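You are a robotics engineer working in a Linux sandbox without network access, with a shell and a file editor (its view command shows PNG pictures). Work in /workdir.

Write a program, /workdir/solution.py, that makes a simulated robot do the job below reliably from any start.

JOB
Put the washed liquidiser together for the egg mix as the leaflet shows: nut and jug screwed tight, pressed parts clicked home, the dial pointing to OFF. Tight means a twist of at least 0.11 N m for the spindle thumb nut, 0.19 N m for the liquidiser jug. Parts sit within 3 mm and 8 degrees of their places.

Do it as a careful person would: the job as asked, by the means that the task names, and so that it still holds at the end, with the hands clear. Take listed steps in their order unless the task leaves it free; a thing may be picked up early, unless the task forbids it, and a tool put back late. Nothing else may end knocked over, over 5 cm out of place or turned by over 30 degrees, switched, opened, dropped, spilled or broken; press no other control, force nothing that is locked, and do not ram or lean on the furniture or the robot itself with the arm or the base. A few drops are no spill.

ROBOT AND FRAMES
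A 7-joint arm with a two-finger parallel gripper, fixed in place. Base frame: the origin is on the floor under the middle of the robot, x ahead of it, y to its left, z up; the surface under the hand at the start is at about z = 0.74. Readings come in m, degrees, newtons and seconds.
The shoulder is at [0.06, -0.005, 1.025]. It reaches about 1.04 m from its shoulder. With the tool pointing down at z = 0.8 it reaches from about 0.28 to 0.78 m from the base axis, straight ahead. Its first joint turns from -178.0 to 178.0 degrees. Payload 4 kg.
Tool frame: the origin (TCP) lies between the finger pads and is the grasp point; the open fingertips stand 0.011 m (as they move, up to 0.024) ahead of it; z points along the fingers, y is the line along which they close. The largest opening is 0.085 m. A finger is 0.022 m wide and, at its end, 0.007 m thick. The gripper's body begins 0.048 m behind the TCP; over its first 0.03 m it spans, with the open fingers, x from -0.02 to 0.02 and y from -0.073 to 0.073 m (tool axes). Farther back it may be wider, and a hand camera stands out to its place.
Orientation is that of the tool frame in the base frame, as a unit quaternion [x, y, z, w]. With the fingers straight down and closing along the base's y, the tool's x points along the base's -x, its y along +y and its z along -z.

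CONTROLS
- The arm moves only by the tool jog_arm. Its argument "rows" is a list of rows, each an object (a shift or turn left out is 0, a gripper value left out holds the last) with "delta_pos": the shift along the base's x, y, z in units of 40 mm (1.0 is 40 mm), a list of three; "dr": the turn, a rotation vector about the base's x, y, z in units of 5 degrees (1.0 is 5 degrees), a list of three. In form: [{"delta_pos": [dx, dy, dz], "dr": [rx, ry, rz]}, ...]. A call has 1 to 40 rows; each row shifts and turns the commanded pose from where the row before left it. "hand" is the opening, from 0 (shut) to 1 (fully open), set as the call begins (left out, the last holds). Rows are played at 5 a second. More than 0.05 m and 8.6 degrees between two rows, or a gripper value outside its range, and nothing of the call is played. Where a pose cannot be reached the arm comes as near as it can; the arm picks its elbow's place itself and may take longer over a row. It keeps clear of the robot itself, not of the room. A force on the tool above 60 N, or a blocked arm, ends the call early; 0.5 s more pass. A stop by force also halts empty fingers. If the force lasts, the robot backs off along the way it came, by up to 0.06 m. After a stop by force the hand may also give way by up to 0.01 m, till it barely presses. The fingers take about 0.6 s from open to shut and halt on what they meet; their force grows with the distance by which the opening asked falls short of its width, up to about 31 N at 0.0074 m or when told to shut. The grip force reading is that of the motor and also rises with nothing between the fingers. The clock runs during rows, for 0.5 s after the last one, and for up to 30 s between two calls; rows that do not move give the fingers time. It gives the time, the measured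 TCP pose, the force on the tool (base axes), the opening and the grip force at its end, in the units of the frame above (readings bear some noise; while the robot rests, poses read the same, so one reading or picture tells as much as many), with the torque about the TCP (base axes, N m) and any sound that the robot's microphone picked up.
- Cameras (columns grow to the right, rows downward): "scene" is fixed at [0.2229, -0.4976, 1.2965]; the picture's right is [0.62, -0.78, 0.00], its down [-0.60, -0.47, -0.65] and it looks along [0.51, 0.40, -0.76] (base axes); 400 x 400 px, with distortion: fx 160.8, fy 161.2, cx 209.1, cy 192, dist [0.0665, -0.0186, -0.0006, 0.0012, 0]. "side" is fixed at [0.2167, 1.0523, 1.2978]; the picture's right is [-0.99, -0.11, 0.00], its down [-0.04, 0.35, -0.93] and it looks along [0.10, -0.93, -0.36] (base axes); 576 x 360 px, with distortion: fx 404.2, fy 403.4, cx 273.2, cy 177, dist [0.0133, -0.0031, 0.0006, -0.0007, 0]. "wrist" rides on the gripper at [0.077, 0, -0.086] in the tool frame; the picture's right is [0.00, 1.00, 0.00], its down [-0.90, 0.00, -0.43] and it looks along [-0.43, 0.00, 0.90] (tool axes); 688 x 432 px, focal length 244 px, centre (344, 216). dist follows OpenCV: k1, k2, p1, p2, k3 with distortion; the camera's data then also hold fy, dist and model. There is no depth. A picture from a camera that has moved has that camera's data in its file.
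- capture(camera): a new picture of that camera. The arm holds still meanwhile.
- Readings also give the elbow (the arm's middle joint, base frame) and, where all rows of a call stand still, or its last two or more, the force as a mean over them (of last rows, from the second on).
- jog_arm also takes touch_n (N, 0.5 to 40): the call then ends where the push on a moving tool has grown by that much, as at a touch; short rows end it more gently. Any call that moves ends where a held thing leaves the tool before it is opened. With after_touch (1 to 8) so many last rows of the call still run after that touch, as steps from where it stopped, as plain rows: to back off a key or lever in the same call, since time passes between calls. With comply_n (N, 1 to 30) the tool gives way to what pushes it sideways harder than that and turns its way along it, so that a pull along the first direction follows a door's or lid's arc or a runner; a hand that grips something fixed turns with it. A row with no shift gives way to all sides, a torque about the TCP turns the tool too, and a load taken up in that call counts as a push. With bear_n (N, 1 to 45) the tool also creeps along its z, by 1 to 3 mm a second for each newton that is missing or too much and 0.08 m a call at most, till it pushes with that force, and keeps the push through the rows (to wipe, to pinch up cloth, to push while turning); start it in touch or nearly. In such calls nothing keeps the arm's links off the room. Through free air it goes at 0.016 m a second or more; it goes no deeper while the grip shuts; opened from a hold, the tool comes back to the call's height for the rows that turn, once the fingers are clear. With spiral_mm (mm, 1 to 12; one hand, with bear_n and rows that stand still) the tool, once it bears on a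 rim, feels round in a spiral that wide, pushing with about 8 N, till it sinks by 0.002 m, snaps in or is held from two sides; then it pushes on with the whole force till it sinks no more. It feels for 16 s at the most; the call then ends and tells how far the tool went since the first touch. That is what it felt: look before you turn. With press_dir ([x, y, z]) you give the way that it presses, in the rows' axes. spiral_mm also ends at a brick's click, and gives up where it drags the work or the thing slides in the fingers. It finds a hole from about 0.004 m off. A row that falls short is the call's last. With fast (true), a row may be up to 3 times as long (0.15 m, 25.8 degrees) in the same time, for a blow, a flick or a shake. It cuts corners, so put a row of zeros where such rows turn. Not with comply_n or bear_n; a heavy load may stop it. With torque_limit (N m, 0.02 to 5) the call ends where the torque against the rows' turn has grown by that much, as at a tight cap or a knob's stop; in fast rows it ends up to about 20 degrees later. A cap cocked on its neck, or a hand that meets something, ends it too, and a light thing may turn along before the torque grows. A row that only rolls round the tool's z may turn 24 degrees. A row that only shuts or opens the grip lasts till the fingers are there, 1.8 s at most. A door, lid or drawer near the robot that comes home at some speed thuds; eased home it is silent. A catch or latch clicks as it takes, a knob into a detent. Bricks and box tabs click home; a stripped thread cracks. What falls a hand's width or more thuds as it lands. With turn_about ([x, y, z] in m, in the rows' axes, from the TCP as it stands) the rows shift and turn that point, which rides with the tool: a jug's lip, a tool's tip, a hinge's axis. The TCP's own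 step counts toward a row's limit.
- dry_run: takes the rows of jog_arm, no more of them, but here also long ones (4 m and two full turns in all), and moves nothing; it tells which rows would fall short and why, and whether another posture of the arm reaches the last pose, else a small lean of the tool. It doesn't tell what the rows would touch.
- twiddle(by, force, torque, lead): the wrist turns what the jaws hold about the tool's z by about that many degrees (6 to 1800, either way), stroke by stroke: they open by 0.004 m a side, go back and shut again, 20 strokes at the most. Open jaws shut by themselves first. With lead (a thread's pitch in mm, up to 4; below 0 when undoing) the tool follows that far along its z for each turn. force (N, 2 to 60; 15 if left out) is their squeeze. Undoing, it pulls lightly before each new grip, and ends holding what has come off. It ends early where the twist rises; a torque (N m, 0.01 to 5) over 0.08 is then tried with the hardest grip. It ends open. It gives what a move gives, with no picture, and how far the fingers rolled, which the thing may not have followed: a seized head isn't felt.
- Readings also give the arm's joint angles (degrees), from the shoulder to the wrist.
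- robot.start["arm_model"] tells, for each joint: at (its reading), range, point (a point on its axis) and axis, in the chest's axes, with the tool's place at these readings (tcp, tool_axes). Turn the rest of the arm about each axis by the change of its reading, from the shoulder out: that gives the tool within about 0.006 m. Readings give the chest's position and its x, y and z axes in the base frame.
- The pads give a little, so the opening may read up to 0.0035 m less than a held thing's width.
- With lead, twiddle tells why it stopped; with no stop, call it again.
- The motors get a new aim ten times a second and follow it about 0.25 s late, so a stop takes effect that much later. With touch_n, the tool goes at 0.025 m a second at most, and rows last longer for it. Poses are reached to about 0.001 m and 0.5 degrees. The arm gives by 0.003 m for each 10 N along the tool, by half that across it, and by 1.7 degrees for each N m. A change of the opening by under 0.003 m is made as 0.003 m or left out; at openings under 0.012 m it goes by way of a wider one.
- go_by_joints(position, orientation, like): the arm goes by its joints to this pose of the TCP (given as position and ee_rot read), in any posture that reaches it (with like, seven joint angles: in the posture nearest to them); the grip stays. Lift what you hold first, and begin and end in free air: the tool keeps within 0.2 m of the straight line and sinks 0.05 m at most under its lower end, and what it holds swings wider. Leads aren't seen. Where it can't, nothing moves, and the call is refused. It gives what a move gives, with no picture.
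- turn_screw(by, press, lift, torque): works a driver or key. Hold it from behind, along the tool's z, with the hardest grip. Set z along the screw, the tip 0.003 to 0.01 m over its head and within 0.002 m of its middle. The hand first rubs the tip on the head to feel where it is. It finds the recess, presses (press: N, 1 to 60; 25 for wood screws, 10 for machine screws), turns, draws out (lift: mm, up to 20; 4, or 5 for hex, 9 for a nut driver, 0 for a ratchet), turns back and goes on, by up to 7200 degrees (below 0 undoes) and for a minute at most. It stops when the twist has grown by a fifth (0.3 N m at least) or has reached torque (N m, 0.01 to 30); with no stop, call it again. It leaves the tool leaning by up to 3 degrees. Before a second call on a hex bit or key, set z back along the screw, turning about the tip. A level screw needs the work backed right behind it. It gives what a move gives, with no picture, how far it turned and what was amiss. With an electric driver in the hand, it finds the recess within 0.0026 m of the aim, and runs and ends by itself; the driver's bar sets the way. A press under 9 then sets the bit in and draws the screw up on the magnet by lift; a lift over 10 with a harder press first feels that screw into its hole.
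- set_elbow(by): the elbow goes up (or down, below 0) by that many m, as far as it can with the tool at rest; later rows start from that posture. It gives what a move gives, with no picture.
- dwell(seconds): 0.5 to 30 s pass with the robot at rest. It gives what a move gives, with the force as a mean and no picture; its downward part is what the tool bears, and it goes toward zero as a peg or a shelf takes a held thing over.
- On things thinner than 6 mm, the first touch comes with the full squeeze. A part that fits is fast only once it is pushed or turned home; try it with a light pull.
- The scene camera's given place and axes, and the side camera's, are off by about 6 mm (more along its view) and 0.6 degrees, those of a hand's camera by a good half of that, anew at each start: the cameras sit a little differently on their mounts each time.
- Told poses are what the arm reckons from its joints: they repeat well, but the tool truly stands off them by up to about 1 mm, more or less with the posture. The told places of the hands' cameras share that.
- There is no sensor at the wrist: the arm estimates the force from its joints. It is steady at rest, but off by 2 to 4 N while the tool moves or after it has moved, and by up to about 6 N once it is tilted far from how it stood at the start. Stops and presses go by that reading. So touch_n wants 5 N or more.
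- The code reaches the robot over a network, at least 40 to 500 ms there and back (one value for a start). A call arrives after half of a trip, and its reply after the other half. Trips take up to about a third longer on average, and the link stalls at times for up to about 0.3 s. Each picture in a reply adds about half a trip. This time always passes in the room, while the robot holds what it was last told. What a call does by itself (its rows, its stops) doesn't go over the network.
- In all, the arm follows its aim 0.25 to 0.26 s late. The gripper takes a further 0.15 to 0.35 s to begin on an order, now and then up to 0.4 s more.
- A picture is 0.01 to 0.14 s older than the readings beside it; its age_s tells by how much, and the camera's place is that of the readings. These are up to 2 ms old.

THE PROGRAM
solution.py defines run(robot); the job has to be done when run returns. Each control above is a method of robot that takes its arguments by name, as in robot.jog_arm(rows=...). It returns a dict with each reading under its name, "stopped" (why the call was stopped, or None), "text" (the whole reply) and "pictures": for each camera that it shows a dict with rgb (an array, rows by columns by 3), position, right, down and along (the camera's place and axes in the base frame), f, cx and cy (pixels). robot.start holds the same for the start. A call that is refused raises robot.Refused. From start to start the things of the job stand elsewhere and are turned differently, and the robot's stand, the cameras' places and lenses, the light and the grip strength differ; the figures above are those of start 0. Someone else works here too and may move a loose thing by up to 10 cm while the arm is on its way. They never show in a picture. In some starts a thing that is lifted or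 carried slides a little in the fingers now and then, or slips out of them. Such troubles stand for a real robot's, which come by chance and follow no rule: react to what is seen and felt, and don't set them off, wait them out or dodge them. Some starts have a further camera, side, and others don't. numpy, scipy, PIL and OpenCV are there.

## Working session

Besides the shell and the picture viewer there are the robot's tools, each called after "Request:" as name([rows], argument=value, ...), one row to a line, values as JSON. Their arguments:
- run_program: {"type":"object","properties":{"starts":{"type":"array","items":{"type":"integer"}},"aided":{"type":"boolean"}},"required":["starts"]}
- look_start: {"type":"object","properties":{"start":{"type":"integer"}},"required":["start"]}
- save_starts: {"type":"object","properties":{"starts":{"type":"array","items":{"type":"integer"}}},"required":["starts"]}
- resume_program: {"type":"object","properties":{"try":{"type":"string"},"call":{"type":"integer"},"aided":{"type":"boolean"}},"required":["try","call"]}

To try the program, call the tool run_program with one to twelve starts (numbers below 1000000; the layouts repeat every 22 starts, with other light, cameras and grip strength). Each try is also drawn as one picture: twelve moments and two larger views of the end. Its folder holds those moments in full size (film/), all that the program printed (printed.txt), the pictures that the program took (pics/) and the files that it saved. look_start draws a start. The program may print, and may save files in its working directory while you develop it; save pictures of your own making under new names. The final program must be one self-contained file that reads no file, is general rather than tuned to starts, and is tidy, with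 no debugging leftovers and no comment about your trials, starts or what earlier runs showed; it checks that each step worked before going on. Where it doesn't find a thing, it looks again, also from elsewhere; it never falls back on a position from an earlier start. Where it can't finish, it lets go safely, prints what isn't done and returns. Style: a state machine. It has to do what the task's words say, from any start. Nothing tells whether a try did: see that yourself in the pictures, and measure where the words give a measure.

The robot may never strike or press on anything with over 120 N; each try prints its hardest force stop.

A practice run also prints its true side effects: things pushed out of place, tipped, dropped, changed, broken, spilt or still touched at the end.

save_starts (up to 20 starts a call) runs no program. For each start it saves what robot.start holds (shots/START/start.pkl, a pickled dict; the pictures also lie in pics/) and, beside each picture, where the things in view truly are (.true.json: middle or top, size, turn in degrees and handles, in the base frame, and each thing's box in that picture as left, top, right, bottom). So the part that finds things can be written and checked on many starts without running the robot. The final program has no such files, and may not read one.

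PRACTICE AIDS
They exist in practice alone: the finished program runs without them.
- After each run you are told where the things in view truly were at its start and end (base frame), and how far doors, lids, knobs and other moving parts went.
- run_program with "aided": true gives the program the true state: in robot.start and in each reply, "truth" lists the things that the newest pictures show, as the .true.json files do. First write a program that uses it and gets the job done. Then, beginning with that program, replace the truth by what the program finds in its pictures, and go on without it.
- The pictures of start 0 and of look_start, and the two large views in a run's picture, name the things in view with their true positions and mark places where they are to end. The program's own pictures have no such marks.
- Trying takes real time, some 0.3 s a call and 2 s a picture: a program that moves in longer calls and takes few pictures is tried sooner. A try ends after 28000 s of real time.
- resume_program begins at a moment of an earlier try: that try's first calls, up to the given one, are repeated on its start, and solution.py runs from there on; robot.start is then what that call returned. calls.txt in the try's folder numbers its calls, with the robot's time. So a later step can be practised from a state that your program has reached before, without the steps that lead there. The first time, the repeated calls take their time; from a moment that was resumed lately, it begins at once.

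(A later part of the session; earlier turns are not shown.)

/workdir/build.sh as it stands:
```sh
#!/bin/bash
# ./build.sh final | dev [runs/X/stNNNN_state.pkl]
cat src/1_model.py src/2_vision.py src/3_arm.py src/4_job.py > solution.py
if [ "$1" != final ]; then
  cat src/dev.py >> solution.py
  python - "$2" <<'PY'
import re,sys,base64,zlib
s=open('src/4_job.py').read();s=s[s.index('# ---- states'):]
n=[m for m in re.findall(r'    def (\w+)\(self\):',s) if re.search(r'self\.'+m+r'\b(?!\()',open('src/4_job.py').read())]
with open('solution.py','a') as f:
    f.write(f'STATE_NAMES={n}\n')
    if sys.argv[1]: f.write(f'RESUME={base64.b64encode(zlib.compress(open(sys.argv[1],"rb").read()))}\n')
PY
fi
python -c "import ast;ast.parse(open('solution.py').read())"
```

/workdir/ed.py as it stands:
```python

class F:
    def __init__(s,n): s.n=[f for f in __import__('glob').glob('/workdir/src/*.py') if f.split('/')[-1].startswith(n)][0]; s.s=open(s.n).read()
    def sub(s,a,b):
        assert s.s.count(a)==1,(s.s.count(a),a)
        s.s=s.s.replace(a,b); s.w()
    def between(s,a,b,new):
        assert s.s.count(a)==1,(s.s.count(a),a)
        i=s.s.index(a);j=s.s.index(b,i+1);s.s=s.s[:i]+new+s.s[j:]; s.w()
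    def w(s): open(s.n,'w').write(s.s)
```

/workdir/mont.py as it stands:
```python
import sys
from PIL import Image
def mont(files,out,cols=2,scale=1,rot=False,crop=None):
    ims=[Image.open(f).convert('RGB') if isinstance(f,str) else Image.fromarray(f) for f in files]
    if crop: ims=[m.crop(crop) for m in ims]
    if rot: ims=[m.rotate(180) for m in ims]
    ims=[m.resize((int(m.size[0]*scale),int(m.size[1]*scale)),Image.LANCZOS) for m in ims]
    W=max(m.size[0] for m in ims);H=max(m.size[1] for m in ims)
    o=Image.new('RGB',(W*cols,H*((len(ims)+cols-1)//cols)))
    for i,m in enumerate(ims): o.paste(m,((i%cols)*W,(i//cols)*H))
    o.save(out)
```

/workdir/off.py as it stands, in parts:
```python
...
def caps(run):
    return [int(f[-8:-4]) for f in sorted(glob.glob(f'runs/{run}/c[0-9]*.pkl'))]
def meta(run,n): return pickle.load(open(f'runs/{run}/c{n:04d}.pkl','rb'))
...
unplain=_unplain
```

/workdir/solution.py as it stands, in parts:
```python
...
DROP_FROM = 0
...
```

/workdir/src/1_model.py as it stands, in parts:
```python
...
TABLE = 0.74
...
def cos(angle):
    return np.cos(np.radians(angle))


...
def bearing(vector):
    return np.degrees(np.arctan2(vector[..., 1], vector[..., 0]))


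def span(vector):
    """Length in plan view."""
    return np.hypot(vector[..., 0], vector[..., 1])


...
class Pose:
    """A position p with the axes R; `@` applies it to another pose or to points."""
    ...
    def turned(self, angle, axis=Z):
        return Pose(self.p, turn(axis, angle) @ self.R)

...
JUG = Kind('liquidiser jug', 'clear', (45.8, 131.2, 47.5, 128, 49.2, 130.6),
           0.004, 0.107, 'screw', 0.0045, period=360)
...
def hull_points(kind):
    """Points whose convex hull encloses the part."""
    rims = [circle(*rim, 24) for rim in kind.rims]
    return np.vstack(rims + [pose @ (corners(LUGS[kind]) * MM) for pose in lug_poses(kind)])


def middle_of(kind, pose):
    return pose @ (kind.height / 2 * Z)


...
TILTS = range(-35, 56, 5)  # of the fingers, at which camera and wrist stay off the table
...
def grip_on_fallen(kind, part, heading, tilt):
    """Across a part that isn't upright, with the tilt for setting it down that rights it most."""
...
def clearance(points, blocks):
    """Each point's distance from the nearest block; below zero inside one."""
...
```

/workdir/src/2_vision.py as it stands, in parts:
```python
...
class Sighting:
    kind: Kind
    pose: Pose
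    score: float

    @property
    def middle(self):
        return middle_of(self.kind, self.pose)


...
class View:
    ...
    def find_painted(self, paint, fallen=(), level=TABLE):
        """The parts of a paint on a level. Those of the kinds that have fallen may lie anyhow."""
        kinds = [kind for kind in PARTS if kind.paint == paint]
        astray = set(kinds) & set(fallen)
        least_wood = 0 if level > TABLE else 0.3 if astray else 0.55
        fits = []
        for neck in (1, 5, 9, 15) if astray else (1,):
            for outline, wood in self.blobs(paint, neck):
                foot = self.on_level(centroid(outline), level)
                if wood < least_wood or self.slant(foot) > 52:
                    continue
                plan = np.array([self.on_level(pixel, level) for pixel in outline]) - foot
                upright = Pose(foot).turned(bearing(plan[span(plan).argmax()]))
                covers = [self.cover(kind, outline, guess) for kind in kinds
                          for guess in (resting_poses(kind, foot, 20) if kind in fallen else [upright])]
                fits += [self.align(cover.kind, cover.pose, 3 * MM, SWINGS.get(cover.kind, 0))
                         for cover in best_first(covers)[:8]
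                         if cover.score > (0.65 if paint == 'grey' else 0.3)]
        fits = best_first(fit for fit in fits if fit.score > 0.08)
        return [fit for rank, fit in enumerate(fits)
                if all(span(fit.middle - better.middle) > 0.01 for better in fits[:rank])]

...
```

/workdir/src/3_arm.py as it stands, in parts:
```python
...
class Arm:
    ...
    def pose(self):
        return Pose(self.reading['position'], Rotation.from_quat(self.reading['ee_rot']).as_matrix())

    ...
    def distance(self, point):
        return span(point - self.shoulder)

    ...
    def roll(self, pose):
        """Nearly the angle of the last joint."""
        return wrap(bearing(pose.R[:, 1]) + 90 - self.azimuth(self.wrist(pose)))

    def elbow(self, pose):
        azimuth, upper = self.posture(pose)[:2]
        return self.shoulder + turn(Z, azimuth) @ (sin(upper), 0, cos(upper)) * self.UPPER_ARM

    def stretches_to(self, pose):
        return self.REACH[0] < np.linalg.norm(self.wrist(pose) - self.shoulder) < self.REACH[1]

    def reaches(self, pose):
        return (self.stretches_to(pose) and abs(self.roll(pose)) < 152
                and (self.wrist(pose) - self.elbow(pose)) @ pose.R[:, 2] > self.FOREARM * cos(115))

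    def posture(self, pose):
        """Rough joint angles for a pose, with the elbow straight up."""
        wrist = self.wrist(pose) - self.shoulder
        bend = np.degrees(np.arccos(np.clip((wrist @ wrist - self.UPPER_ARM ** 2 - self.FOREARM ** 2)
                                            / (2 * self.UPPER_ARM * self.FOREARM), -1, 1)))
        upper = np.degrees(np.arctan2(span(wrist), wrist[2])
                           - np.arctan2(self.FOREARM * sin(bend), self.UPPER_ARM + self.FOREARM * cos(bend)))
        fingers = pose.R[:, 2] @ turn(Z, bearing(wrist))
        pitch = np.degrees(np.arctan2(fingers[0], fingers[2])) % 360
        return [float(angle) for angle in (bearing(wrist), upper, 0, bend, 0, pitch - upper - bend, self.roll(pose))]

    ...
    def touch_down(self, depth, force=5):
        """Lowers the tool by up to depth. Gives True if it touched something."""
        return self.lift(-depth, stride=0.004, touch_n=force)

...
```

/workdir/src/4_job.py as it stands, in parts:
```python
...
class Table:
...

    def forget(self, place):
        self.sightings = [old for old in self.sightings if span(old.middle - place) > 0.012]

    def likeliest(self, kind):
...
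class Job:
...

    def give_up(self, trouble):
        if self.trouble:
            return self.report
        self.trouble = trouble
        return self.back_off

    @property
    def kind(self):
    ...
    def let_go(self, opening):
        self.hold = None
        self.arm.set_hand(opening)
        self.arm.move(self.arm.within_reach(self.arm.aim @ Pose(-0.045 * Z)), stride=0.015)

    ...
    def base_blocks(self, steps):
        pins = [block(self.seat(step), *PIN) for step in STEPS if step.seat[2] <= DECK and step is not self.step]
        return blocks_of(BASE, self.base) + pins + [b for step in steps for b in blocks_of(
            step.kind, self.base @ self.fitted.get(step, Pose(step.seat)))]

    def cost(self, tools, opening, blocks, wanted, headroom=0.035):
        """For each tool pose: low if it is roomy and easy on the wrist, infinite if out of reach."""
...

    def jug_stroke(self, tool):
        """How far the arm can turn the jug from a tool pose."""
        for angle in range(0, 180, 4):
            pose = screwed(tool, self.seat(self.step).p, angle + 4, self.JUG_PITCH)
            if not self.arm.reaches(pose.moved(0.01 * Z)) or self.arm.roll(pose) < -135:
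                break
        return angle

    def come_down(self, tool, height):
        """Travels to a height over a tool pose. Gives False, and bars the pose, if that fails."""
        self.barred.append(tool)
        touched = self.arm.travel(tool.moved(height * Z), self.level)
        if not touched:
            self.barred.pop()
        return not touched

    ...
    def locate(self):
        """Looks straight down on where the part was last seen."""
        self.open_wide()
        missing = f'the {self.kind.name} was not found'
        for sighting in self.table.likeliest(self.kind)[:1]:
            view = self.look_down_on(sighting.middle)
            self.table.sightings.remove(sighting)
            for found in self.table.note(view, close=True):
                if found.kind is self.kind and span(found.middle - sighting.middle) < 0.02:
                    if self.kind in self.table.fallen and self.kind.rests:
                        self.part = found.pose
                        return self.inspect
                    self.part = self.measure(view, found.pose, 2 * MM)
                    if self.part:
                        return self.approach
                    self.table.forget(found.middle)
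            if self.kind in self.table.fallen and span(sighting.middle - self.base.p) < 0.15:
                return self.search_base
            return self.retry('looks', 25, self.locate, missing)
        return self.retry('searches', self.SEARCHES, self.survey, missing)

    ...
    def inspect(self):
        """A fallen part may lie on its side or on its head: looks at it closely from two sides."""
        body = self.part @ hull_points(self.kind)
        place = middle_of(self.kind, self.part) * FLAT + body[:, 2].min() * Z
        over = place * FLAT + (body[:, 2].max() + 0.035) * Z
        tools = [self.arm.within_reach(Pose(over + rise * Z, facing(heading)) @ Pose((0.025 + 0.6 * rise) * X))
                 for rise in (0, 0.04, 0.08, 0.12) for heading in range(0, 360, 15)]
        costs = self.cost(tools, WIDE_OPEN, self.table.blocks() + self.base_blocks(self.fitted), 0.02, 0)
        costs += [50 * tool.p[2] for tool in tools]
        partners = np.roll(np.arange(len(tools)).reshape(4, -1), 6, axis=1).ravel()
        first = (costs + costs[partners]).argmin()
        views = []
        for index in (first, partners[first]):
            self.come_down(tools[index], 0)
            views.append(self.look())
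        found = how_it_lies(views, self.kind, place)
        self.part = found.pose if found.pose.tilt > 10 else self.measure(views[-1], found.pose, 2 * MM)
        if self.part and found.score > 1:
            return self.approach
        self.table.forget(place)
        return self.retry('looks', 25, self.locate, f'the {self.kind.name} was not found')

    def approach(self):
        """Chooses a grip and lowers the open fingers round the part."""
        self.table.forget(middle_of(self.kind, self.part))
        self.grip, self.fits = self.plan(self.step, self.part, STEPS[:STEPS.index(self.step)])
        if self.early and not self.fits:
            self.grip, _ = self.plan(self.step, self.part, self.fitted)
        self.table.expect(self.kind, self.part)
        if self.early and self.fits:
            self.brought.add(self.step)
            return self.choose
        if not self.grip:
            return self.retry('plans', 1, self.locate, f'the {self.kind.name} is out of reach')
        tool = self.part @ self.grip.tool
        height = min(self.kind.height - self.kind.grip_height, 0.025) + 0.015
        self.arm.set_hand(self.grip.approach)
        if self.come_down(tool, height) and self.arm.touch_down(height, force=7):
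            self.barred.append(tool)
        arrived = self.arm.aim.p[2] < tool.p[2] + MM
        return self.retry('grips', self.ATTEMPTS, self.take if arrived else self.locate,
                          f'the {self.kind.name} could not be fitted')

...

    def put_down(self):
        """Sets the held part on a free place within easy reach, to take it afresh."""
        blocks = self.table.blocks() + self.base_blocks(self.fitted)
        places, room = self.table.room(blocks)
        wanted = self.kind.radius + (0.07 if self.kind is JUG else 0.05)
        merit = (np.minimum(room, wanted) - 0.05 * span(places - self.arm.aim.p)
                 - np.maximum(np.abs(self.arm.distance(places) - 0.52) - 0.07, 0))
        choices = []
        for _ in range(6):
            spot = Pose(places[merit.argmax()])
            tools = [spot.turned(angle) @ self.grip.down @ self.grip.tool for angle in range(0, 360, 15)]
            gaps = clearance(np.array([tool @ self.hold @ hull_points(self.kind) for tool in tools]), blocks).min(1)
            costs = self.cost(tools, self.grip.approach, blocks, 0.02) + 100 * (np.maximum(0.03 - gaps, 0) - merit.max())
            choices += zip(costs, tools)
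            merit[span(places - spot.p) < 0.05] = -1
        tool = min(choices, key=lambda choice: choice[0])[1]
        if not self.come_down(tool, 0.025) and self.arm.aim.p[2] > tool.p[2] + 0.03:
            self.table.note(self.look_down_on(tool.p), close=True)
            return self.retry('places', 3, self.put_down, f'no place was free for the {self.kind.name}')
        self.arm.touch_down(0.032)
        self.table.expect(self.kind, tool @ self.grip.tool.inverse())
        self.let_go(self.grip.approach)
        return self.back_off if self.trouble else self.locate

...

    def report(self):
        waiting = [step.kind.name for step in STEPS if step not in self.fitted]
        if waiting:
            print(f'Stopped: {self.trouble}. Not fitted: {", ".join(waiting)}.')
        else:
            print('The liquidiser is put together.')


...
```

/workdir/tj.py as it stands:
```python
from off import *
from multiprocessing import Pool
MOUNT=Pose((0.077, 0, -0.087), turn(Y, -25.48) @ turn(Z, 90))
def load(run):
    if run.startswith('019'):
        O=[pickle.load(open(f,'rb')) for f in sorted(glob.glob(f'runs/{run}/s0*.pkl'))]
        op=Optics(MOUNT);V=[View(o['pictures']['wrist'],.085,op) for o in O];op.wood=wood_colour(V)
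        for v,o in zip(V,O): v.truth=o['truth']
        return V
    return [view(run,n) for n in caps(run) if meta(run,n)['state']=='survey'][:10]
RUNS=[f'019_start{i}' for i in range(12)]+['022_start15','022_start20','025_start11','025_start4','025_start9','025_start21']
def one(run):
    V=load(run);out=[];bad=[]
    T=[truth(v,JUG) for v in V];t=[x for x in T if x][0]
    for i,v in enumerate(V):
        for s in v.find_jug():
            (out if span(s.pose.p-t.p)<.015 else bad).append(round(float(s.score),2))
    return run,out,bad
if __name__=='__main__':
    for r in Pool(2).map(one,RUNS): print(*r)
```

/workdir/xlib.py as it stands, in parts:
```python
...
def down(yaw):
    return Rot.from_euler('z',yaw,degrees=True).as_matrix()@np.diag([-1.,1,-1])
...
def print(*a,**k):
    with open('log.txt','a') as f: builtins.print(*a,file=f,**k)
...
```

```bash
cd /workdir && python sm.py 027 | sed -e 's/@0:SB.* gear@/ gear@/' -e 's/<BACK[0-9]*>l/l/g' | cut -c1-1100
```

```text
027_start12   gear@227:latu<LOST244>llSl<INSP278>at<PUT297>ll<INSP313>atuip(1.3)rc collar@346:latu<LOST362>latuir(-0.9)c ring@395:latu<LOST411>latuir(0.1)c disc@440:latu<LOST457>l<INSP465>atuir(0.4)c star@496:latu<LOST513>ll<INSP526>atl<INSP552>at<PUT571>ll<INSP590>at<PUT609>ll<INSP628>at<PUT647>ll<INSP666>at<PUT685>llSlSlSlll<BACK772>
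     . 300 jog {} t 721.0 [0.5417, 0.1932, 0.9425] out of reach, approached as far as the arm can: row 5 (row 5: joint 6 at its end (1 is at the shoulder); short by 0.001 m and 3.0 degrees)
     . 305 jog {} t 735.3 [0.5657, 0.1996, 0.924] out of reach, approached as far as the arm can: row 4 (row 4: joint 6 at its end (1 is at the shoulder); short by 0.016 m and 0.0 degrees)
     . 307 jog {} t 738.4 [0.5667, 0.199, 0.9332] out of reach, approached as far as the arm can: row 1 (row 1: joint 6 at its end (1 is at the shoulder); short by 0.007 m and 1.0 degrees)
     END 10 the egg beater star was not found real 1695
027_start13   gear@231:lat<PUT245>latu<LOST271>ll<INSP284>at<PUT303>l<INSP317>at<PUT336>l<INSP350>atuip(1.1)rc collar@384:latu<LOST400>latuir(-0.4)c ring@433:latu<LOST449>lat<PUT466>lat<PUT489>lat<PUT512>latuir(0.8)c disc@547:latu<LOST563>l<INSP571>atuir(0.1)c star@608:latu<LOST625>l<INSP633>atuir(-0.2)c nut@673:latu<LOST689>ll<INSP702>at<PUT721>l<INSP735>atuin(6.1)gngngnc[2171] stopper@782:lat<PUT796>la lid@810:la jug@815:lat<PUT829>latu<LOST854>l<SB862>lSlSlSl<SB935>l<BACK940>
     END 12 the liquidiser jug was not found real 2337
027_start16   gear@206:latlatu<LOST237>l<INSP245>atuip(1.1)rc collar@279:lat<LOST293>latu<LOST312>latu<LOST328>latuir(-0.7)c ring@357:lat<PUT371>lat<PUT394>latu<LOST419>latuir(-0.7)c disc@448:lat<PUT462>latu<LOST488>l<INSP496>atuir(-0.2)c star@527:latu<LOST544>l<INSP552>at<PUT571>l<INSP585>atuir(0.4)c nut@616:latu<LOST633>ll<INSP646>at<PUT665>l<INSP679>atuin(5.9)gngngnc[2172] stopper@726:la lid@731:la jug@736:latu<LOST752>l<SB760>latuijgjgjgjgjrc[372] lid@837:latu<LOST853>latuip(1.4)rc stopper@885:latu<LOST902>l<INSP910>at<PUT929><BACK930><PUT930><BACK931><PUT931><BACK932><PUT932><BACK933><PUT933>l<INSP947>at<PUT966><BACK967><PUT967><BACK968><PUT968><BACK969><PUT969>
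     . 933 jog {} t 2488.7 [0.4753, -0.158, 1.0328] out of reach, approached as far as the arm can: row 1 (row 1: joint 6 at its end (1 is at the shoulder); short by 0.028 m and 0.0 degrees)
     . 934 jog {} t 2491.0 [0.4736, -0.1575, 1.0414] out of reach, approached as far as the arm can: row 1 (row 1: joint 6 at its end (1 is at the shoulder); short by 0.019 m and 1.0 degrees)
     . 961 jog {} t 2588.1 [0.4902, -0.2259, 1.0487] out of reach, approached as far as the arm can: row 5 (row 5: joint 6 at its end (1 is at the shoulder); short by 0.0 m and 7.0 degrees)
     . 967 jog {} t 2608.3 [0.49, -0.2258, 0.965] out of reach, approached as far as the arm can: row 5 (row 5: joint 6 at its end (1 is at the shoulder); short by 0.021 m and 0.0 degrees)
     . 968 jog {} t 2610.7 [0.4906, -0.2261, 0.9703] out of reach, approached as far as the arm can: row 1 (row 1: joint 6 at its end (1 is at the shoulder); short by 0.027 m and 1.0 degrees)
     . 969 jog {} t 2613.2 [0.4905, -0.2264, 0.9741] out of reach, approached as far as the arm can: row 1 (row 1: joint 6 at its end (1 is at the shoulder); short by 0.026 m and 0.0 degrees)
     . 970 jog {} t 2615.4 [0.4904, -0.2265, 0.9786] out of reach, approached as far as the arm can: row 1 (row 1: joint 6 at its end (1 is at the shoulder); short by 0.025 m and 0.0 degrees)
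     END 14 the arm could not move (a pose is out of reach) real 2304
027_start17   gear@224:latu<LOST240>ll<INSP253>at<PUT272>l<INSP286>at<PUT305>l<INSP319>atuip(1.4)rc collar@353:latu<LOST369>latuir(-1.2)c ring@402:latu<LOST418>latuir(-0.3)c disc@447:lat<PUT461>latu<LOST486>l<INSP494>atuir(-0.2)c star@525:latu<LOST542>ll<INSP555>atuir(-0.2)c nut@586:lat<PUT600>latu<LOST625>l<INSP633>atuin(6.1)gngngnc[2172] stopper@680:lat<PUT694>la lid@708:la jug@713:latu<LOST729>llatuijgjgjrc[356] lid@789:latu<LOST805>latuip(1.5)rc stopper@836:latu<LOST853>l<SB861>l<INSP871>at<PUT890>l<INSP904>at<PUT923>l<INSP937>at<PUT956>l<INSP970>at<PUT989>l<INSP1003>at<PUT1022>l<INSP1036>at<PUT1055>l<INSP1069>at<PUT1088>l<INSP1102>at<PUT1121>l<INSP1135>a<BACK1151>
     END 14 the filler stopper could not be fitted real 2763
```

```bash
cd /workdir && awk '/STATE screw_jug/,/STATE choose/' runs/027_start17/log.txt | grep -E "torque|STATE|fit" | sed -e 's/the commanded pose.*//' | cut -c1-210; grep -E "fit 7[3-5][0-9] jug" runs/027_start17/log.txt; cat > t.py <<'E'
from off import *
def tr(run,lo,hi,name):
    last=None
    for n in caps(run):
        if lo<=n<=hi:
            d=meta(run,n);T=[(t['centre'],t['tilt'],t['yaw']) for t in d['truth'] or [] if t['name']==name]
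            J=unplain(d['job'])
            if T!=last and T or d['state']=='take': print(run,n,d['state'],T,*((round(J['part'].tilt),round(bearing(J['part'].R[:,2])),'tool tilt',round(180-(J['part']@J['grip'].tool).tilt),'down',round(J['grip'].down.tilt),round(J['grip'].width,3)) if d['state']=='take' else ()))
            last=T
if __name__=='__main__':
  tr('027_start13',433,540,'seal ring')
  tr('027_start16',357,420,'seal ring')
  tr('027_start17',850,1000,'filler stopper')
  tr('027_start12',510,700,'egg beater star')
E
cp t.py trk.py; python t.py
```

```text
STATE screw_jug jug call 759 real 1812 cpu 347 turned 0
     . 760 jog {'torque_limit': 0.3} t 2152.6 [0.408, -0.4252, 0.9871] F [-1.3, -1.6, -2.4] w 0.0039 32.4 j [-32, 34, 31, 74, -15, 72, -122]
STATE regrip_jug jug call 762 real 1834 cpu 347 turned 120
STATE screw_jug jug call 769 real 1852 cpu 347 turned 120
     . 770 jog {'torque_limit': 0.3} t 2181.9 [0.3858, -0.4286, 0.9874] F [0.0, -1.8, 1.3] w 0.0044 33.2 j [-51, 30, 2, 77, 0, 68, 77] stopped in row 4: the torque grew by the amount asked; 
     . 771 jog {'torque_limit': 0.3} t 2184.0 [0.3888, -0.4275, 0.9875] F [-0.8, -1.2, 1.7] w 0.0044 33.0 j [-50, 30, 3, 76, 0, 68, 73]
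     . 772 jog {'torque_limit': 0.3} t 2193.6 [0.4395, -0.5063, 0.9882] F [0.5, -0.5, 0.6] w 0.0044 33.1 j [-46, 56, 32, 30, -25, 102, -74]
     . 773 jog {'torque_limit': 0.3} t 2198.4 [0.3993, -0.5194, 0.9876] F [2.2, -2.0, 1.7] w 0.0044 32.8 j [-47, 52, 38, 40, -32, 98, -117]
     . 774 jog {'torque_limit': 0.3} t 2200.5 [0.396, -0.5192, 0.9875] F [1.8, -0.3, 0.2] w 0.0044 33.5 j [-47, 52, 39, 41, -32, 97, -120]
STATE regrip_jug jug call 776 real 1898 cpu 348 turned 347
STATE screw_jug jug call 783 real 1911 cpu 348 turned 347
     . 784 jog {'torque_limit': 0.3} t 2232.2 [0.3854, -0.4296, 0.9843] F [-1.3, -3.1, 1.5] w 0.0044 32.6 j [-52, 30, 1, 77, 1, 68, 78] stopped in row 14: the torque grew by the amount asked; 
     . 785 jog {'torque_limit': 0.3} t 2233.8 [0.3854, -0.4297, 0.9842] F [0.0, -2.3, 1.1] w 0.0044 32.8 j [-52, 30, 1, 77, 1, 68, 78] stopped in row 3: the torque grew by the amount asked; 
STATE release jug call 785 real 1924 cpu 349 touch 1.4 turned 356
STATE check jug call 787 real 1928 cpu 349 turned 356
   fit 789 base 0.32 shift [-0.3 -0.6] err [-0.8 -1.2  0. ] yaw -0.0 tilt 0
   fit 789 jug 0.16 shift [-1.3 -1.3] err [-0.5 -1.5 -0.2] yaw 0.0 tilt 0
STATE choose jug call 789 real 1930 cpu 349 turned 356
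   fit 742 jug 0.23 shift [-0.1  0. ] err [ 1.5 -0.6  0. ] yaw 1.0 tilt 0
   fit 749 jug 0.12 shift [-0.4  0.7] err [1.2 0.3 0. ] yaw 1.0 tilt 0
   fit 756 jug 0.09 shift [ 0.6 -0.2] err [ 0.3 -0.1  0.1] yaw 1.7 tilt 0
027_start13 433 check [([0.541, -0.231, 0.744], 0, 30.0)]
027_start13 445 take [([0.541, -0.231, 0.744], 0, 30.0)] 0 0 tool tilt 0 down 0 0.03
027_start13 457 locate [([0.538, -0.226, 0.744], 0, 28.0)]
027_start13 464 take [([0.538, -0.226, 0.744], 0, 28.0)] 0 0 tool tilt 0 down 0 0.007
027_start13 480 locate [([0.56, -0.127, 0.744], 0, 103.0)]
027_start13 487 take [([0.56, -0.127, 0.744], 0, 103.0)] 0 0 tool tilt 0 down 0 0.007
027_start13 503 locate [([0.541, -0.228, 0.744], 0, 14.0)]
027_start13 510 take [([0.541, -0.228, 0.744], 0, 14.0)] 0 0 tool tilt 0 down 0 0.007
027_start13 526 locate [([0.56, -0.3, 0.744], 0, -61.0)]
027_start13 533 take [([0.56, -0.3, 0.744], 0, -61.0)] 0 0 tool tilt 0 down 0 0.03
027_start13 540 line_up [([0.37, -0.563, 0.899], 1, -75.0)]
027_start16 357 check [([0.637, 0.298, 0.744], 0, 137.0)]
027_start16 369 take [([0.637, 0.298, 0.744], 0, 137.0)] 0 0 tool tilt 0 down 0 0.007
027_start16 385 locate [([0.54, 0.231, 0.744], 0, 118.0)]
027_start16 392 take [([0.54, 0.231, 0.744], 0, 118.0)] 0 0 tool tilt 0 down 0 0.007
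027_start16 408 locate [([0.611, 0.208, 0.744], 0, 51.0)]
027_start16 415 take [([0.611, 0.208, 0.744], 0, 51.0)] 0 0 tool tilt 0 down 0 0.03
027_start17 861 locate [([0.286, -0.499, 0.757], 90, -134.0)]
027_start17 888 take [([0.286, -0.499, 0.757], 90, -134.0)] 90 -40 tool tilt 10 down 90 0.024
027_start17 904 locate [([0.284, -0.524, 0.757], 90, -115.0)]
027_start17 921 take [([0.284, -0.524, 0.757], 90, -115.0)] 90 -20 tool tilt 5 down 90 0.024
027_start17 937 locate [([0.298, -0.539, 0.757], 90, -125.0)]
027_start17 954 take [([0.298, -0.539, 0.757], 90, -125.0)] 90 -30 tool tilt 5 down 90 0.024
027_start17 970 locate [([0.293, -0.545, 0.757], 90, -120.0)]
027_start17 987 take [([0.293, -0.545, 0.757], 90, -120.0)] 90 -30 tool tilt 5 down 90 0.024
027_start12 521 locate [([0.585, 0.262, 0.747], 180, -73.0)]
027_start12 543 take [([0.585, 0.262, 0.747], 180, -73.0)] 180 50 tool tilt 35 down 90 0.039
027_start12 569 take [] 180 30 tool tilt 35 down 90 0.036
027_start12 585 locate [([0.622, 0.277, 0.747], 180, -23.0)]
027_start12 607 take [([0.622, 0.277, 0.747], 180, -23.0)] 180 40 tool tilt 35 down 90 0.036
027_start12 623 locate [([0.625, 0.299, 0.747], 180, -121.0)]
027_start12 645 take [([0.625, 0.299, 0.747], 180, -121.0)] 180 0 tool tilt 35 down 90 0.039
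027_start12 661 locate [([0.609, 0.281, 0.747], 180, -59.0)]
027_start12 683 take [([0.609, 0.281, 0.747], 180, -59.0)] 180 0 tool tilt 35 down 90 0.04
027_start12 699 locate [([0.584, 0.272, 0.758], 90, -60.0)]
```

```bash
cd /workdir && python - <<'E'
from ed import *
f=F('2')
f.sub("span(fit.middle - better.middle) > 0.01 for","span(fit.middle - better.middle) > better.kind.radius for")
f=F('3')
f.between('''    def stretches_to(self, pose):''','''    def posture''','''    def stretches_to(self, pose):
        """Whether the elbow and the wrist's bend allow a pose."""
        wrist = self.wrist(pose)
        return (self.REACH[0] < np.linalg.norm(wrist - self.shoulder) < self.REACH[1]
                and (wrist - self.elbow(pose)) @ pose.R[:, 2] > self.FOREARM * cos(115))

    def reaches(self, pose):
        return self.stretches_to(pose) and abs(self.roll(pose)) < 152

''')
f=F('4')
f.sub('''    def forget(self, place):
        self.sightings = [old for old in self.sightings if span(old.middle - place) > 0.012]
''','''    def forget(self, kind, pose):
        """Drops all that was seen on the place of a part."""
        place, radius = middle_of(kind, pose), max(kind.radius, 0.012)
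        self.sightings = [old for old in self.sightings if span(old.middle - place) > radius]
''')
f.sub("self.table.forget(found.middle)","self.table.forget(self.kind, found.pose)")
f.sub("self.table.forget(place)","self.table.forget(self.kind, Pose(place))")
f.s=f.s.replace("self.table.forget(middle_of(self.kind, self.part))","self.table.forget(self.kind, self.part)");f.w()
f.between('''    def give_up(self, trouble):''','''    @property''','''    def give_up(self, trouble):
        """Gives the next way of ending that hasn't been tried."""
        self.trouble = self.trouble or trouble
        self.counts['endings'] += 1
        return {1: self.back_off, 2: self.lower}.get(self.counts['endings'], self.report)

''')
f.sub('''    def report(self):''','''    def lower(self):
        """Sets a part down right where the hand is."""
        if self.hold:
            self.arm.touch_down(self.arm.aim.p[2] - TABLE, force=7)
            self.let_go(self.grip.approach)
        return self.back_off

    def report(self):''')
f.between('''    def put_down(self):''','''        if not self.come_down(tool, 0.025)''','''    def put_down(self):
        """Sets the held part on a free place within easy reach, to take it afresh."""
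        tool = self.way_down()
''')
f.sub('''    def jug_stroke(self, tool):''','''    def way_down(self):
        """The tool pose for setting the held part down where it can best be taken again."""
        kind, grip = self.kind, self.grip
        blocks = self.table.blocks() + self.base_blocks(self.fitted)
        places, room = self.table.room(blocks)
        wanted = kind.radius + (0.07 if kind is JUG or grip.down.tilt > 45 else 0.05)
        merit = (np.minimum(room, wanted) - 0.05 * span(places - self.arm.aim.p)
                 - np.maximum(np.abs(self.arm.distance(places) - 0.52) - 0.07, 0))
        top = bearing(grip.down.R[:, 2])
        righting = [grip_on_fallen(kind, grip.down, *way) for way in ((top, TILTS[0]), (top + 180, TILTS[-1]))]
        choices = []
        for _ in range(8):
            spot = Pose(places[merit.argmax()])
            parts = [spot.turned(angle) @ grip.down for angle in range(0, 360, 15)]
            tools = [part @ grip.tool for part in parts]
            gaps = clearance(np.array([tool @ self.hold @ hull_points(kind) for tool in tools]), blocks).min(1)
            costs = self.cost(tools, grip.approach, blocks, 0.02) + 100 * (np.maximum(0.03 - gaps, 0) - merit.max())
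            if grip.down.tilt > 45:
                costs += np.min([self.cost([part @ way.tool for part in parts], way.approach, blocks, 0.02)
                                 for way in righting], 0).clip(max=20)
            choices += zip(costs, tools)
            merit[span(places - spot.p) < 0.05] = -1
        return min(choices, key=lambda choice: choice[0])[1]

    def jug_stroke(self, tool):''')
E
./build.sh dev runs/027_start17/st0861_search_base.pkl; ls runs/027_start17/st086* runs/027_start16/st09[0-1]*; grep -n "STATE put_down stopper" runs/027_start17/log.txt | head -1;  grep -E "^ *(861|890)\b" runs/027_start17/calls.txt | cut -c1-150
```

```text
runs/027_start16/st0902_back_off.pkl
runs/027_start16/st0902_lost.pkl
runs/027_start16/st0903_locate.pkl
runs/027_start16/st0910_inspect.pkl
runs/027_start17/st0861_search_base.pkl
runs/027_start17/st0866_locate.pkl
1354:STATE put_down stopper call 694 real 1589 cpu 272
861 2431.8 s capture
890 2539.7 s jog_arm
```

```bash
cd /workdir && ./build.sh dev && echo "DROP=0.02;DROP_FROM=14" >> solution.py
```

```text
(no output)
```

Request:
run_program(starts=[0,1,2,3,10,18,19,33], aided=true)

```text
start 0: the program ran to its end; ended at 1869 s after 658 calls; force stops 0; side effects: none; picture: runs/028_start0/film.png
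truly, at the start (base frame, m): liquidiser base middle [0.651, -0.149, 0.798], turned -95.0 degrees; jug collar middle [0.617, 0.131, 0.765], turned 28.0 degrees; seal ring middle [0.484, 0.112, 0.744], turned 72.0 degrees; frothing disc middle [0.602, 0.017, 0.746], turned -67.0 degrees; egg beater star middle [0.723, 0.135, 0.746], turned 140.0 degrees; drive gear middle [0.661, 0.264, 0.746], turned 70.0 degrees; rubber buffer middle [0.709, 0.326, 0.746], turned 128.0 degrees; rubber buffer middle [0.476, 0.222, 0.746], turned 9.0 degrees; rubber buffer middle [0.507, 0.257, 0.746], turned -62.0 degrees; rubber buffer middle [0.472, 0.307, 0.746], turned -63.0 degrees; spindle thumb nut middle [0.57, 0.238, 0.748], turned -95.0 degrees; liquidiser jug middle [0.722, -0.325, 0.806], turned 7.0 degrees; jug lid middle [0.551, -0.557, 0.754], turned 31.0 degrees; filler stopper middle [0.781, -0.454, 0.752], turned -66.0 degrees; speed dial middle [0.425, -0.32, 0.749], turned 84.0 degrees; pulse button middle [0.476, -0.097, 0.747], turned 73.0 degrees
truly, at the end (base frame, m): liquidiser base middle [0.651, -0.149, 0.798], turned -95.0 degrees; jug collar middle [0.682, -0.15, 0.863], turned 84.0 degrees; seal ring middle [0.684, -0.149, 0.847], turned 39.0 degrees; frothing disc middle [0.683, -0.15, 0.857], turned -82.0 degrees; egg beater star middle [0.683, -0.149, 0.87], turned 84.0 degrees; drive gear middle [0.682, -0.151, 0.831], turned 46.0 degrees; rubber buffer middle [0.661, -0.126, 0.832], turned 10.0 degrees; rubber buffer middle [0.703, -0.176, 0.832], turned -112.0 degrees; rubber buffer middle [0.657, -0.172, 0.832], turned 160.0 degrees; rubber buffer middle [0.707, -0.13, 0.832], turned 154.0 degrees; spindle thumb nut middle [0.682, -0.15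, 0.885], turned -91.0 degrees; liquidiser jug middle [0.681, -0.168, 0.918], turned -95.0 degrees; jug lid middle [0.682, -0.15, 0.99], turned 66.0 degrees; filler stopper middle [0.682, -0.15, 1.007], turned -146.0 degrees; speed dial middle [0.585, -0.124, 0.793], turned -95.0 degrees; pulse button middle [0.58, -0.174, 0.792], turned 62.0 degrees
The liquidiser is put together.

start 1: the program ran to its end; ended at 1389 s after 549 calls; force stops 0; side effects: none; picture: runs/028_start1/film.png
truly, at the start (base frame, m): liquidiser base middle [0.57, -0.149, 0.798], turned -86.0 degrees; jug collar middle [0.667, 0.203, 0.765], turned 43.0 degrees; seal ring middle [0.296, 0.122, 0.744], turned -3.0 degrees; frothing disc middle [0.627, 0.027, 0.746], turned 140.0 degrees; egg beater star middle [0.559, 0.238, 0.746], turned -134.0 degrees; drive gear middle [0.736, -0.057, 0.746], turned -156.0 degrees; rubber buffer middle [0.411, 0.08, 0.746], turned 119.0 degrees; rubber buffer middle [0.469, 0.112, 0.746], turned 83.0 degrees; rubber buffer middle [0.568, 0.119, 0.746], turned 86.0 degrees; rubber buffer middle [0.445, -0.052, 0.746], turned -114.0 degrees; spindle thumb nut middle [0.542, -0.002, 0.748], turned -108.0 degrees; liquidiser jug middle [0.663, -0.337, 0.806], turned -178.0 degrees; jug lid middle [0.415, -0.402, 0.754], turned 17.0 degrees; filler stopper middle [0.765, -0.217, 0.752], turned 37.0 degrees; speed dial middle [0.62, -0.043, 0.749], turned 1.0 degrees; pulse button middle [0.527, 0.093, 0.747], turned -171.0 degrees
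truly, at the end (base frame, m): liquidiser base middle [0.57, -0.149, 0.798], turned -86.0 degrees; jug collar middle [0.601, -0.146, 0.863], turned 95.0 degrees; seal ring middle [0.601, -0.146, 0.847], turned -33.0 degrees; frothing disc middle [0.601, -0.146, 0.857], turned 122.0 degrees; egg beater star middle [0.601, -0.146, 0.87], turned -147.0 degrees; drive gear middle [0.601, -0.146, 0.831], turned -145.0 degrees; spindle thumb nut middle [0.601, -0.146, 0.885], turned -52.0 degrees; liquidiser jug middle [0.602, -0.164, 0.918], turned -86.0 degrees; jug lid middle [0.601, -0.146, 0.99], turned 56.0 degrees; filler stopper middle [0.601, -0.146, 1.007], turned 37.0 degrees; speed dial middle [0.501, -0.135, 0.793], turned -85.0 degrees; pulse button middle [0.505, -0.185, 0.792], turned 167.0 degrees
The liquidiser is put together.

start 2: the program ran to its end; ended at 2622 s after 894 calls; force stops 0; side effects: none; picture: runs/028_start2/film.png
truly, at the start (base frame, m): liquidiser base middle [0.645, -0.177, 0.798], turned -98.0 degrees; jug collar middle [0.6, 0.165, 0.765], turned 44.0 degrees; seal ring middle [0.609, 0.322, 0.744], turned 107.0 degrees; frothing disc middle [0.594, 0.037, 0.746], turned 39.0 degrees; egg beater star middle [0.68, 0.417, 0.746], turned 62.0 degrees; drive gear middle [0.712, -0.045, 0.746], turned -129.0 degrees; rubber buffer middle [0.585, -0.042, 0.746], turned -148.0 degrees; rubber buffer middle [0.531, 0.305, 0.746], turned 178.0 degrees; rubber buffer middle [0.724, 0.141, 0.746], turned -177.0 degrees; spindle thumb nut middle [0.783, 0.325, 0.748], turned -159.0 degrees; liquidiser jug middle [0.704, -0.345, 0.806], turned -94.0 degrees; jug lid middle [0.435, -0.57, 0.754], turned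 165.0 degrees; filler stopper middle [0.838, -0.183, 0.752], turned 32.0 degrees; speed dial middle [0.437, -0.272, 0.749], turned 73.0 degrees; pulse button middle [0.384, -0.321, 0.747], turned 104.0 degrees
truly, at the end (base frame, m): liquidiser base middle [0.645, -0.177, 0.798], turned -98.0 degrees; jug collar middle [0.676, -0.18, 0.863], turned 81.0 degrees; seal ring middle [0.676, -0.18, 0.847], turned 61.0 degrees; frothing disc middle [0.676, -0.181, 0.857], turned 19.0 degrees; egg beater star middle [0.676, -0.18, 0.87], turned 19.0 degrees; drive gear middle [0.675, -0.181, 0.831], turned -131.0 degrees; rubber buffer middle [0.649, -0.201, 0.832], turned -144.0 degrees; rubber buffer middle [0.695, -0.207, 0.832], turned 54.0 degrees; spindle thumb nut middle [0.676, -0.18, 0.885], turned -166.0 degrees; liquidiser jug middle [0.673, -0.198, 0.918], turned -98.0 degrees; jug lid middle [0.676, -0.18, 0.99], turned -160.0 degrees; filler stopper middle [0.518, -0.278, 0.752], turned -73.0 degrees; speed dial middle [0.58, -0.148, 0.793], turned -98.0 degrees; pulse button middle [0.573, -0.198, 0.792], turned 125.0 degrees
Stopped: the filler stopper could not be fitted. Not fitted: filler stopper.

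start 3: the program ran to its end; ended at 1842 s after 639 calls; force stops 0; side effects: none; picture: runs/028_start3/film.png
truly, at the start (base frame, m): liquidiser base middle [0.477, -0.225, 0.798], turned -102.0 degrees; jug collar middle [0.556, 0.191, 0.765], turned 174.0 degrees; seal ring middle [0.663, 0.17, 0.744], turned -97.0 degrees; frothing disc middle [0.394, 0.091, 0.746], turned -81.0 degrees; egg beater star middle [0.721, 0.406, 0.746], turned 91.0 degrees; drive gear middle [0.611, -0.061, 0.746], turned 35.0 degrees; rubber buffer middle [0.389, 0.201, 0.746], turned 135.0 degrees; rubber buffer middle [0.609, 0.258, 0.746], turned 49.0 degrees; rubber buffer middle [0.418, 0.33, 0.746], turned 155.0 degrees; rubber buffer middle [0.54, -0.032, 0.746], turned -123.0 degrees; spindle thumb nut middle [0.684, 0.314, 0.748], turned -105.0 degrees; liquidiser jug middle [0.746, -0.275, 0.806], turned 62.0 degrees; jug lid middle [0.542, -0.417, 0.754], turned 111.0 degrees; filler stopper middle [0.616, -0.525, 0.752], turned -75.0 degrees; speed dial middle [0.654, -0.156, 0.749], turned 30.0 degrees
truly, at the end (base frame, m): liquidiser base middle [0.477, -0.225, 0.798], turned -102.0 degrees; jug collar middle [0.508, -0.231, 0.863], turned 78.0 degrees; seal ring middle [0.508, -0.23, 0.847], turned -152.0 degrees; frothing disc middle [0.507, -0.232, 0.857], turned -104.0 degrees; egg beater star middle [0.508, -0.232, 0.87], turned 20.0 degrees; drive gear middle [0.507, -0.231, 0.831], turned 34.0 degrees; spindle thumb nut middle [0.508, -0.231, 0.885], turned -117.0 degrees; liquidiser jug middle [0.504, -0.249, 0.918], turned -103.0 degrees; jug lid middle [0.508, -0.231, 0.99], turned 128.0 degrees; filler stopper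 middle [0.508, -0.231, 1.007], turned -147.0 degrees; speed dial middle [0.414, -0.193, 0.793], turned -102.0 degrees; pulse button middle [0.404, -0.241, 0.792], turned 172.0 degrees
The liquidiser is put together.

start 10: the program ran to its end; ended at 1624 s after 611 calls; force stops 0; side effects: none; picture: runs/028_start10/film.png
truly, at the start (base frame, m): liquidiser base middle [0.5, -0.471, 0.798], turned -138.0 degrees; jug collar middle [0.762, -0.273, 0.765], turned 105.0 degrees; seal ring middle [0.756, -0.092, 0.744], turned -163.0 degrees; frothing disc middle [0.62, -0.316, 0.746], turned -144.0 degrees; egg beater star middle [0.835, -0.128, 0.746], turned 169.0 degrees; drive gear middle [0.365, -0.331, 0.746], turned -97.0 degrees; rubber buffer middle [0.354, -0.524, 0.746], turned -80.0 degrees; rubber buffer middle [0.556, -0.261, 0.746], turned -61.0 degrees; spindle thumb nut middle [0.414, -0.252, 0.748], turned 114.0 degrees; liquidiser jug middle [0.384, -0.648, 0.806], turned 50.0 degrees; jug lid middle [0.232, -0.704, 0.754], turned -122.0 degrees; filler stopper middle [0.261, -0.403, 0.752], turned -29.0 degrees; speed dial middle [0.552, -0.624, 0.749], turned 93.0 degrees; pulse button middle [0.216, -0.489, 0.747], turned -138.0 degrees
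truly, at the end (base frame, m): liquidiser base middle [0.5, -0.471, 0.798], turned -138.0 degrees; jug collar middle [0.521, -0.493, 0.863], turned 76.0 degrees; seal ring middle [0.521, -0.494, 0.847], turned 126.0 degrees; frothing disc middle [0.522, -0.494, 0.857], turned 163.0 degrees; egg beater star middle [0.522, -0.493, 0.87], turned 65.0 degrees; drive gear middle [0.521, -0.494, 0.831], turned -104.0 degrees; rubber buffer middle [0.488, -0.493, 0.832], turned 26.0 degrees; spindle thumb nut middle [0.521, -0.493, 0.885], turned 100.0 degrees; liquidiser jug middle [0.294, -0.547, 0.775], turned 37.0 degrees; jug lid middle [0.232, -0.704, 0.754], turned -122.0 degrees; filler stopper middle [0.261, -0.403, 0.752], turned -29.0 degrees; speed dial middle [0.468, -0.408, 0.793], turned -137.0 degrees
Stopped: the liquidiser jug was not found. Not fitted: liquidiser jug, jug lid, filler stopper.

start 18: the program ran to its end; ended at 1680 s after 678 calls; force stops 0; side effects: none; picture: runs/028_start18/film.png
truly, at the start (base frame, m): liquidiser base middle [0.668, -0.045, 0.798], turned -3.0 degrees; jug collar middle [0.674, 0.203, 0.765], turned -23.0 degrees; seal ring middle [0.497, -0.014, 0.744], turned -46.0 degrees; frothing disc middle [0.596, 0.377, 0.746], turned 24.0 degrees; egg beater star middle [0.494, 0.156, 0.746], turned -178.0 degrees; drive gear middle [0.728, 0.354, 0.746], turned -73.0 degrees; rubber buffer middle [0.528, -0.079, 0.746], turned 159.0 degrees; rubber buffer middle [0.736, 0.099, 0.746], turned 13.0 degrees; rubber buffer middle [0.647, 0.356, 0.746], turned 112.0 degrees; rubber buffer middle [0.587, 0.305, 0.746], turned -23.0 degrees; spindle thumb nut middle [0.63, 0.308, 0.748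], turned 149.0 degrees; liquidiser jug middle [0.761, -0.285, 0.806], turned 165.0 degrees; jug lid middle [0.436, -0.328, 0.754], turned 155.0 degrees; filler stopper middle [0.354, -0.079, 0.752], turned -16.0 degrees; speed dial middle [0.378, 0.066, 0.749], turned -92.0 degrees; pulse button middle [0.636, -0.227, 0.747], turned 74.0 degrees
truly, at the end (base frame, m): liquidiser base middle [0.668, -0.045, 0.798], turned -3.0 degrees; jug collar middle [0.67, -0.015, 0.863], turned -3.0 degrees; seal ring middle [0.67, -0.014, 0.847], turned -97.0 degrees; frothing disc middle [0.671, -0.015, 0.857], turned -14.0 degrees; egg beater star middle [0.671, -0.014, 0.87], turned 174.0 degrees; drive gear middle [0.669, -0.014, 0.831], turned -116.0 degrees; rubber buffer middle [0.647, 0.01, 0.832], turned 87.0 degrees; rubber buffer middle [0.693, 0.008, 0.832], turned -51.0 degrees; spindle thumb nut middle [0.67, -0.015, 0.885], turned 161.0 degrees; liquidiser jug middle [0.688, -0.015, 0.918], turned -3.0 degrees; jug lid middle [0.67, -0.015, 0.99], turned -163.0 degrees; filler stopper middle [0.67, -0.015, 1.007], turned 1.0 degrees; speed dial middle [0.646, -0.112, 0.793], turned -3.0 degrees; pulse button middle [0.696, -0.115, 0.792], turned 6.0 degrees; leaflet middle [0.861, 0.246, 0.873], turned -89.0 degrees
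The liquidiser is put together.

start 19: the program ran to its end; ended at 987 s after 457 calls; force stops 0; side effects: none; picture: runs/028_start19/film.png
truly, at the start (base frame, m): liquidiser base middle [0.575, -0.156, 0.798], turned -169.0 degrees; jug collar middle [0.482, 0.231, 0.765], turned -92.0 degrees; seal ring middle [0.415, 0.352, 0.744], turned -77.0 degrees; frothing disc middle [0.555, 0.007, 0.746], turned -77.0 degrees; egg beater star middle [0.712, 0.319, 0.746], turned -78.0 degrees; drive gear middle [0.594, 0.211, 0.746], turned -15.0 degrees; rubber buffer middle [0.682, 0.216, 0.746], turned -124.0 degrees; rubber buffer middle [0.441, -0.112, 0.746], turned -84.0 degrees; rubber buffer middle [0.647, 0.064, 0.746], turned 176.0 degrees; rubber buffer middle [0.465, -0.075, 0.746], turned -127.0 degrees; spindle thumb nut middle [0.704, 0.268, 0.748], turned 92.0 degrees; liquidiser jug middle [0.755, -0.187, 0.806], turned 0.0 degrees; jug lid middle [0.649, -0.529, 0.754], turned -176.0 degrees; filler stopper middle [0.447, -0.37, 0.752], turned -163.0 degrees; speed dial middle [0.48, 0.091, 0.749], turned -89.0 degrees; pulse button middle [0.595, -0.35, 0.747], turned -92.0 degrees
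truly, at the end (base frame, m): liquidiser base middle [0.575, -0.156, 0.798], turned -169.0 degrees; jug collar middle [0.582, -0.185, 0.863], turned -169.0 degrees; seal ring middle [0.586, -0.184, 0.859], turned -131.0 degrees; frothing disc middle [0.582, -0.185, 0.86], turned -104.0 degrees; egg beater star middle [0.712, 0.319, 0.746], turned -78.0 degrees; drive gear middle [0.581, -0.186, 0.831], turned -23.0 degrees; spindle thumb nut middle [0.704, 0.268, 0.748], turned 92.0 degrees; liquidiser jug middle [0.755, -0.187, 0.806], turned 0.0 degrees; jug lid middle [0.649, -0.529, 0.754], turned -176.0 degrees; filler stopper middle [0.447, -0.37, 0.752], turned -163.0 degrees; speed dial middle [0.58, -0.085, 0.793], turned -170.0 degrees; pulse button middle [0.531, -0.095, 0.792], turned -104.0 degrees
Stopped: the frothing disc was not found. Not fitted: frothing disc, egg beater star, spindle thumb nut, liquidiser jug, jug lid, filler stopper.

start 33: the program ran to its end; ended at 1570 s after 621 calls; force stops 0; side effects: none; picture: runs/028_start33/film.png
truly, at the start (base frame, m): liquidiser base middle [0.386, -0.591, 0.798], turned 126.0 degrees; jug collar middle [0.638, -0.442, 0.765], turned -127.0 degrees; seal ring middle [0.294, -0.191, 0.744], turned -100.0 degrees; frothing disc middle [0.733, -0.267, 0.746], turned -172.0 degrees; egg beater star middle [0.635, -0.173, 0.746], turned 15.0 degrees; drive gear middle [0.499, -0.24, 0.746], turned 71.0 degrees; rubber buffer middle [0.662, -0.277, 0.746], turned -124.0 degrees; rubber buffer middle [0.272, -0.378, 0.746], turned -89.0 degrees; spindle thumb nut middle [0.454, -0.461, 0.748], turned -123.0 degrees; liquidiser jug middle [0.443, -0.848, 0.806],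 turned -32.0 degrees; jug lid middle [0.136, -0.686, 0.754], turned 139.0 degrees; filler stopper middle [0.161, -0.57, 0.752], turned 32.0 degrees; speed dial middle [0.257, -0.694, 0.749], turned -20.0 degrees; pulse button middle [0.116, -0.524, 0.747], turned -122.0 degrees
truly, at the end (base frame, m): liquidiser base middle [0.386, -0.591, 0.798], turned 126.0 degrees; jug collar middle [0.361, -0.61, 0.863], turned -54.0 degrees; seal ring middle [0.361, -0.61, 0.847], turned -125.0 degrees; frothing disc middle [0.361, -0.61, 0.857], turned 145.0 degrees; egg beater star middle [0.361, -0.61, 0.87], turned -53.0 degrees; drive gear middle [0.361, -0.609, 0.831], turned 43.0 degrees; rubber buffer middle [0.329, -0.604, 0.832], turned -152.0 degrees; spindle thumb nut middle [0.361, -0.61, 0.885], turned -51.0 degrees; liquidiser jug middle [0.261, -0.467, 0.806], turned -27.0 degrees; jug lid middle [0.136, -0.686, 0.754], turned 139.0 degrees; filler stopper middle [0.161, -0.57, 0.752], turned 32.0 degrees; speed dial middle [0.452, -0.567, 0.793], turned 126.0 degrees; pulse button middle [0.423, -0.526, 0.792], turned -141.0 degrees
Stopped: the liquidiser jug could not be fitted. Not fitted: liquidiser jug, jug lid, filler stopper.
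```

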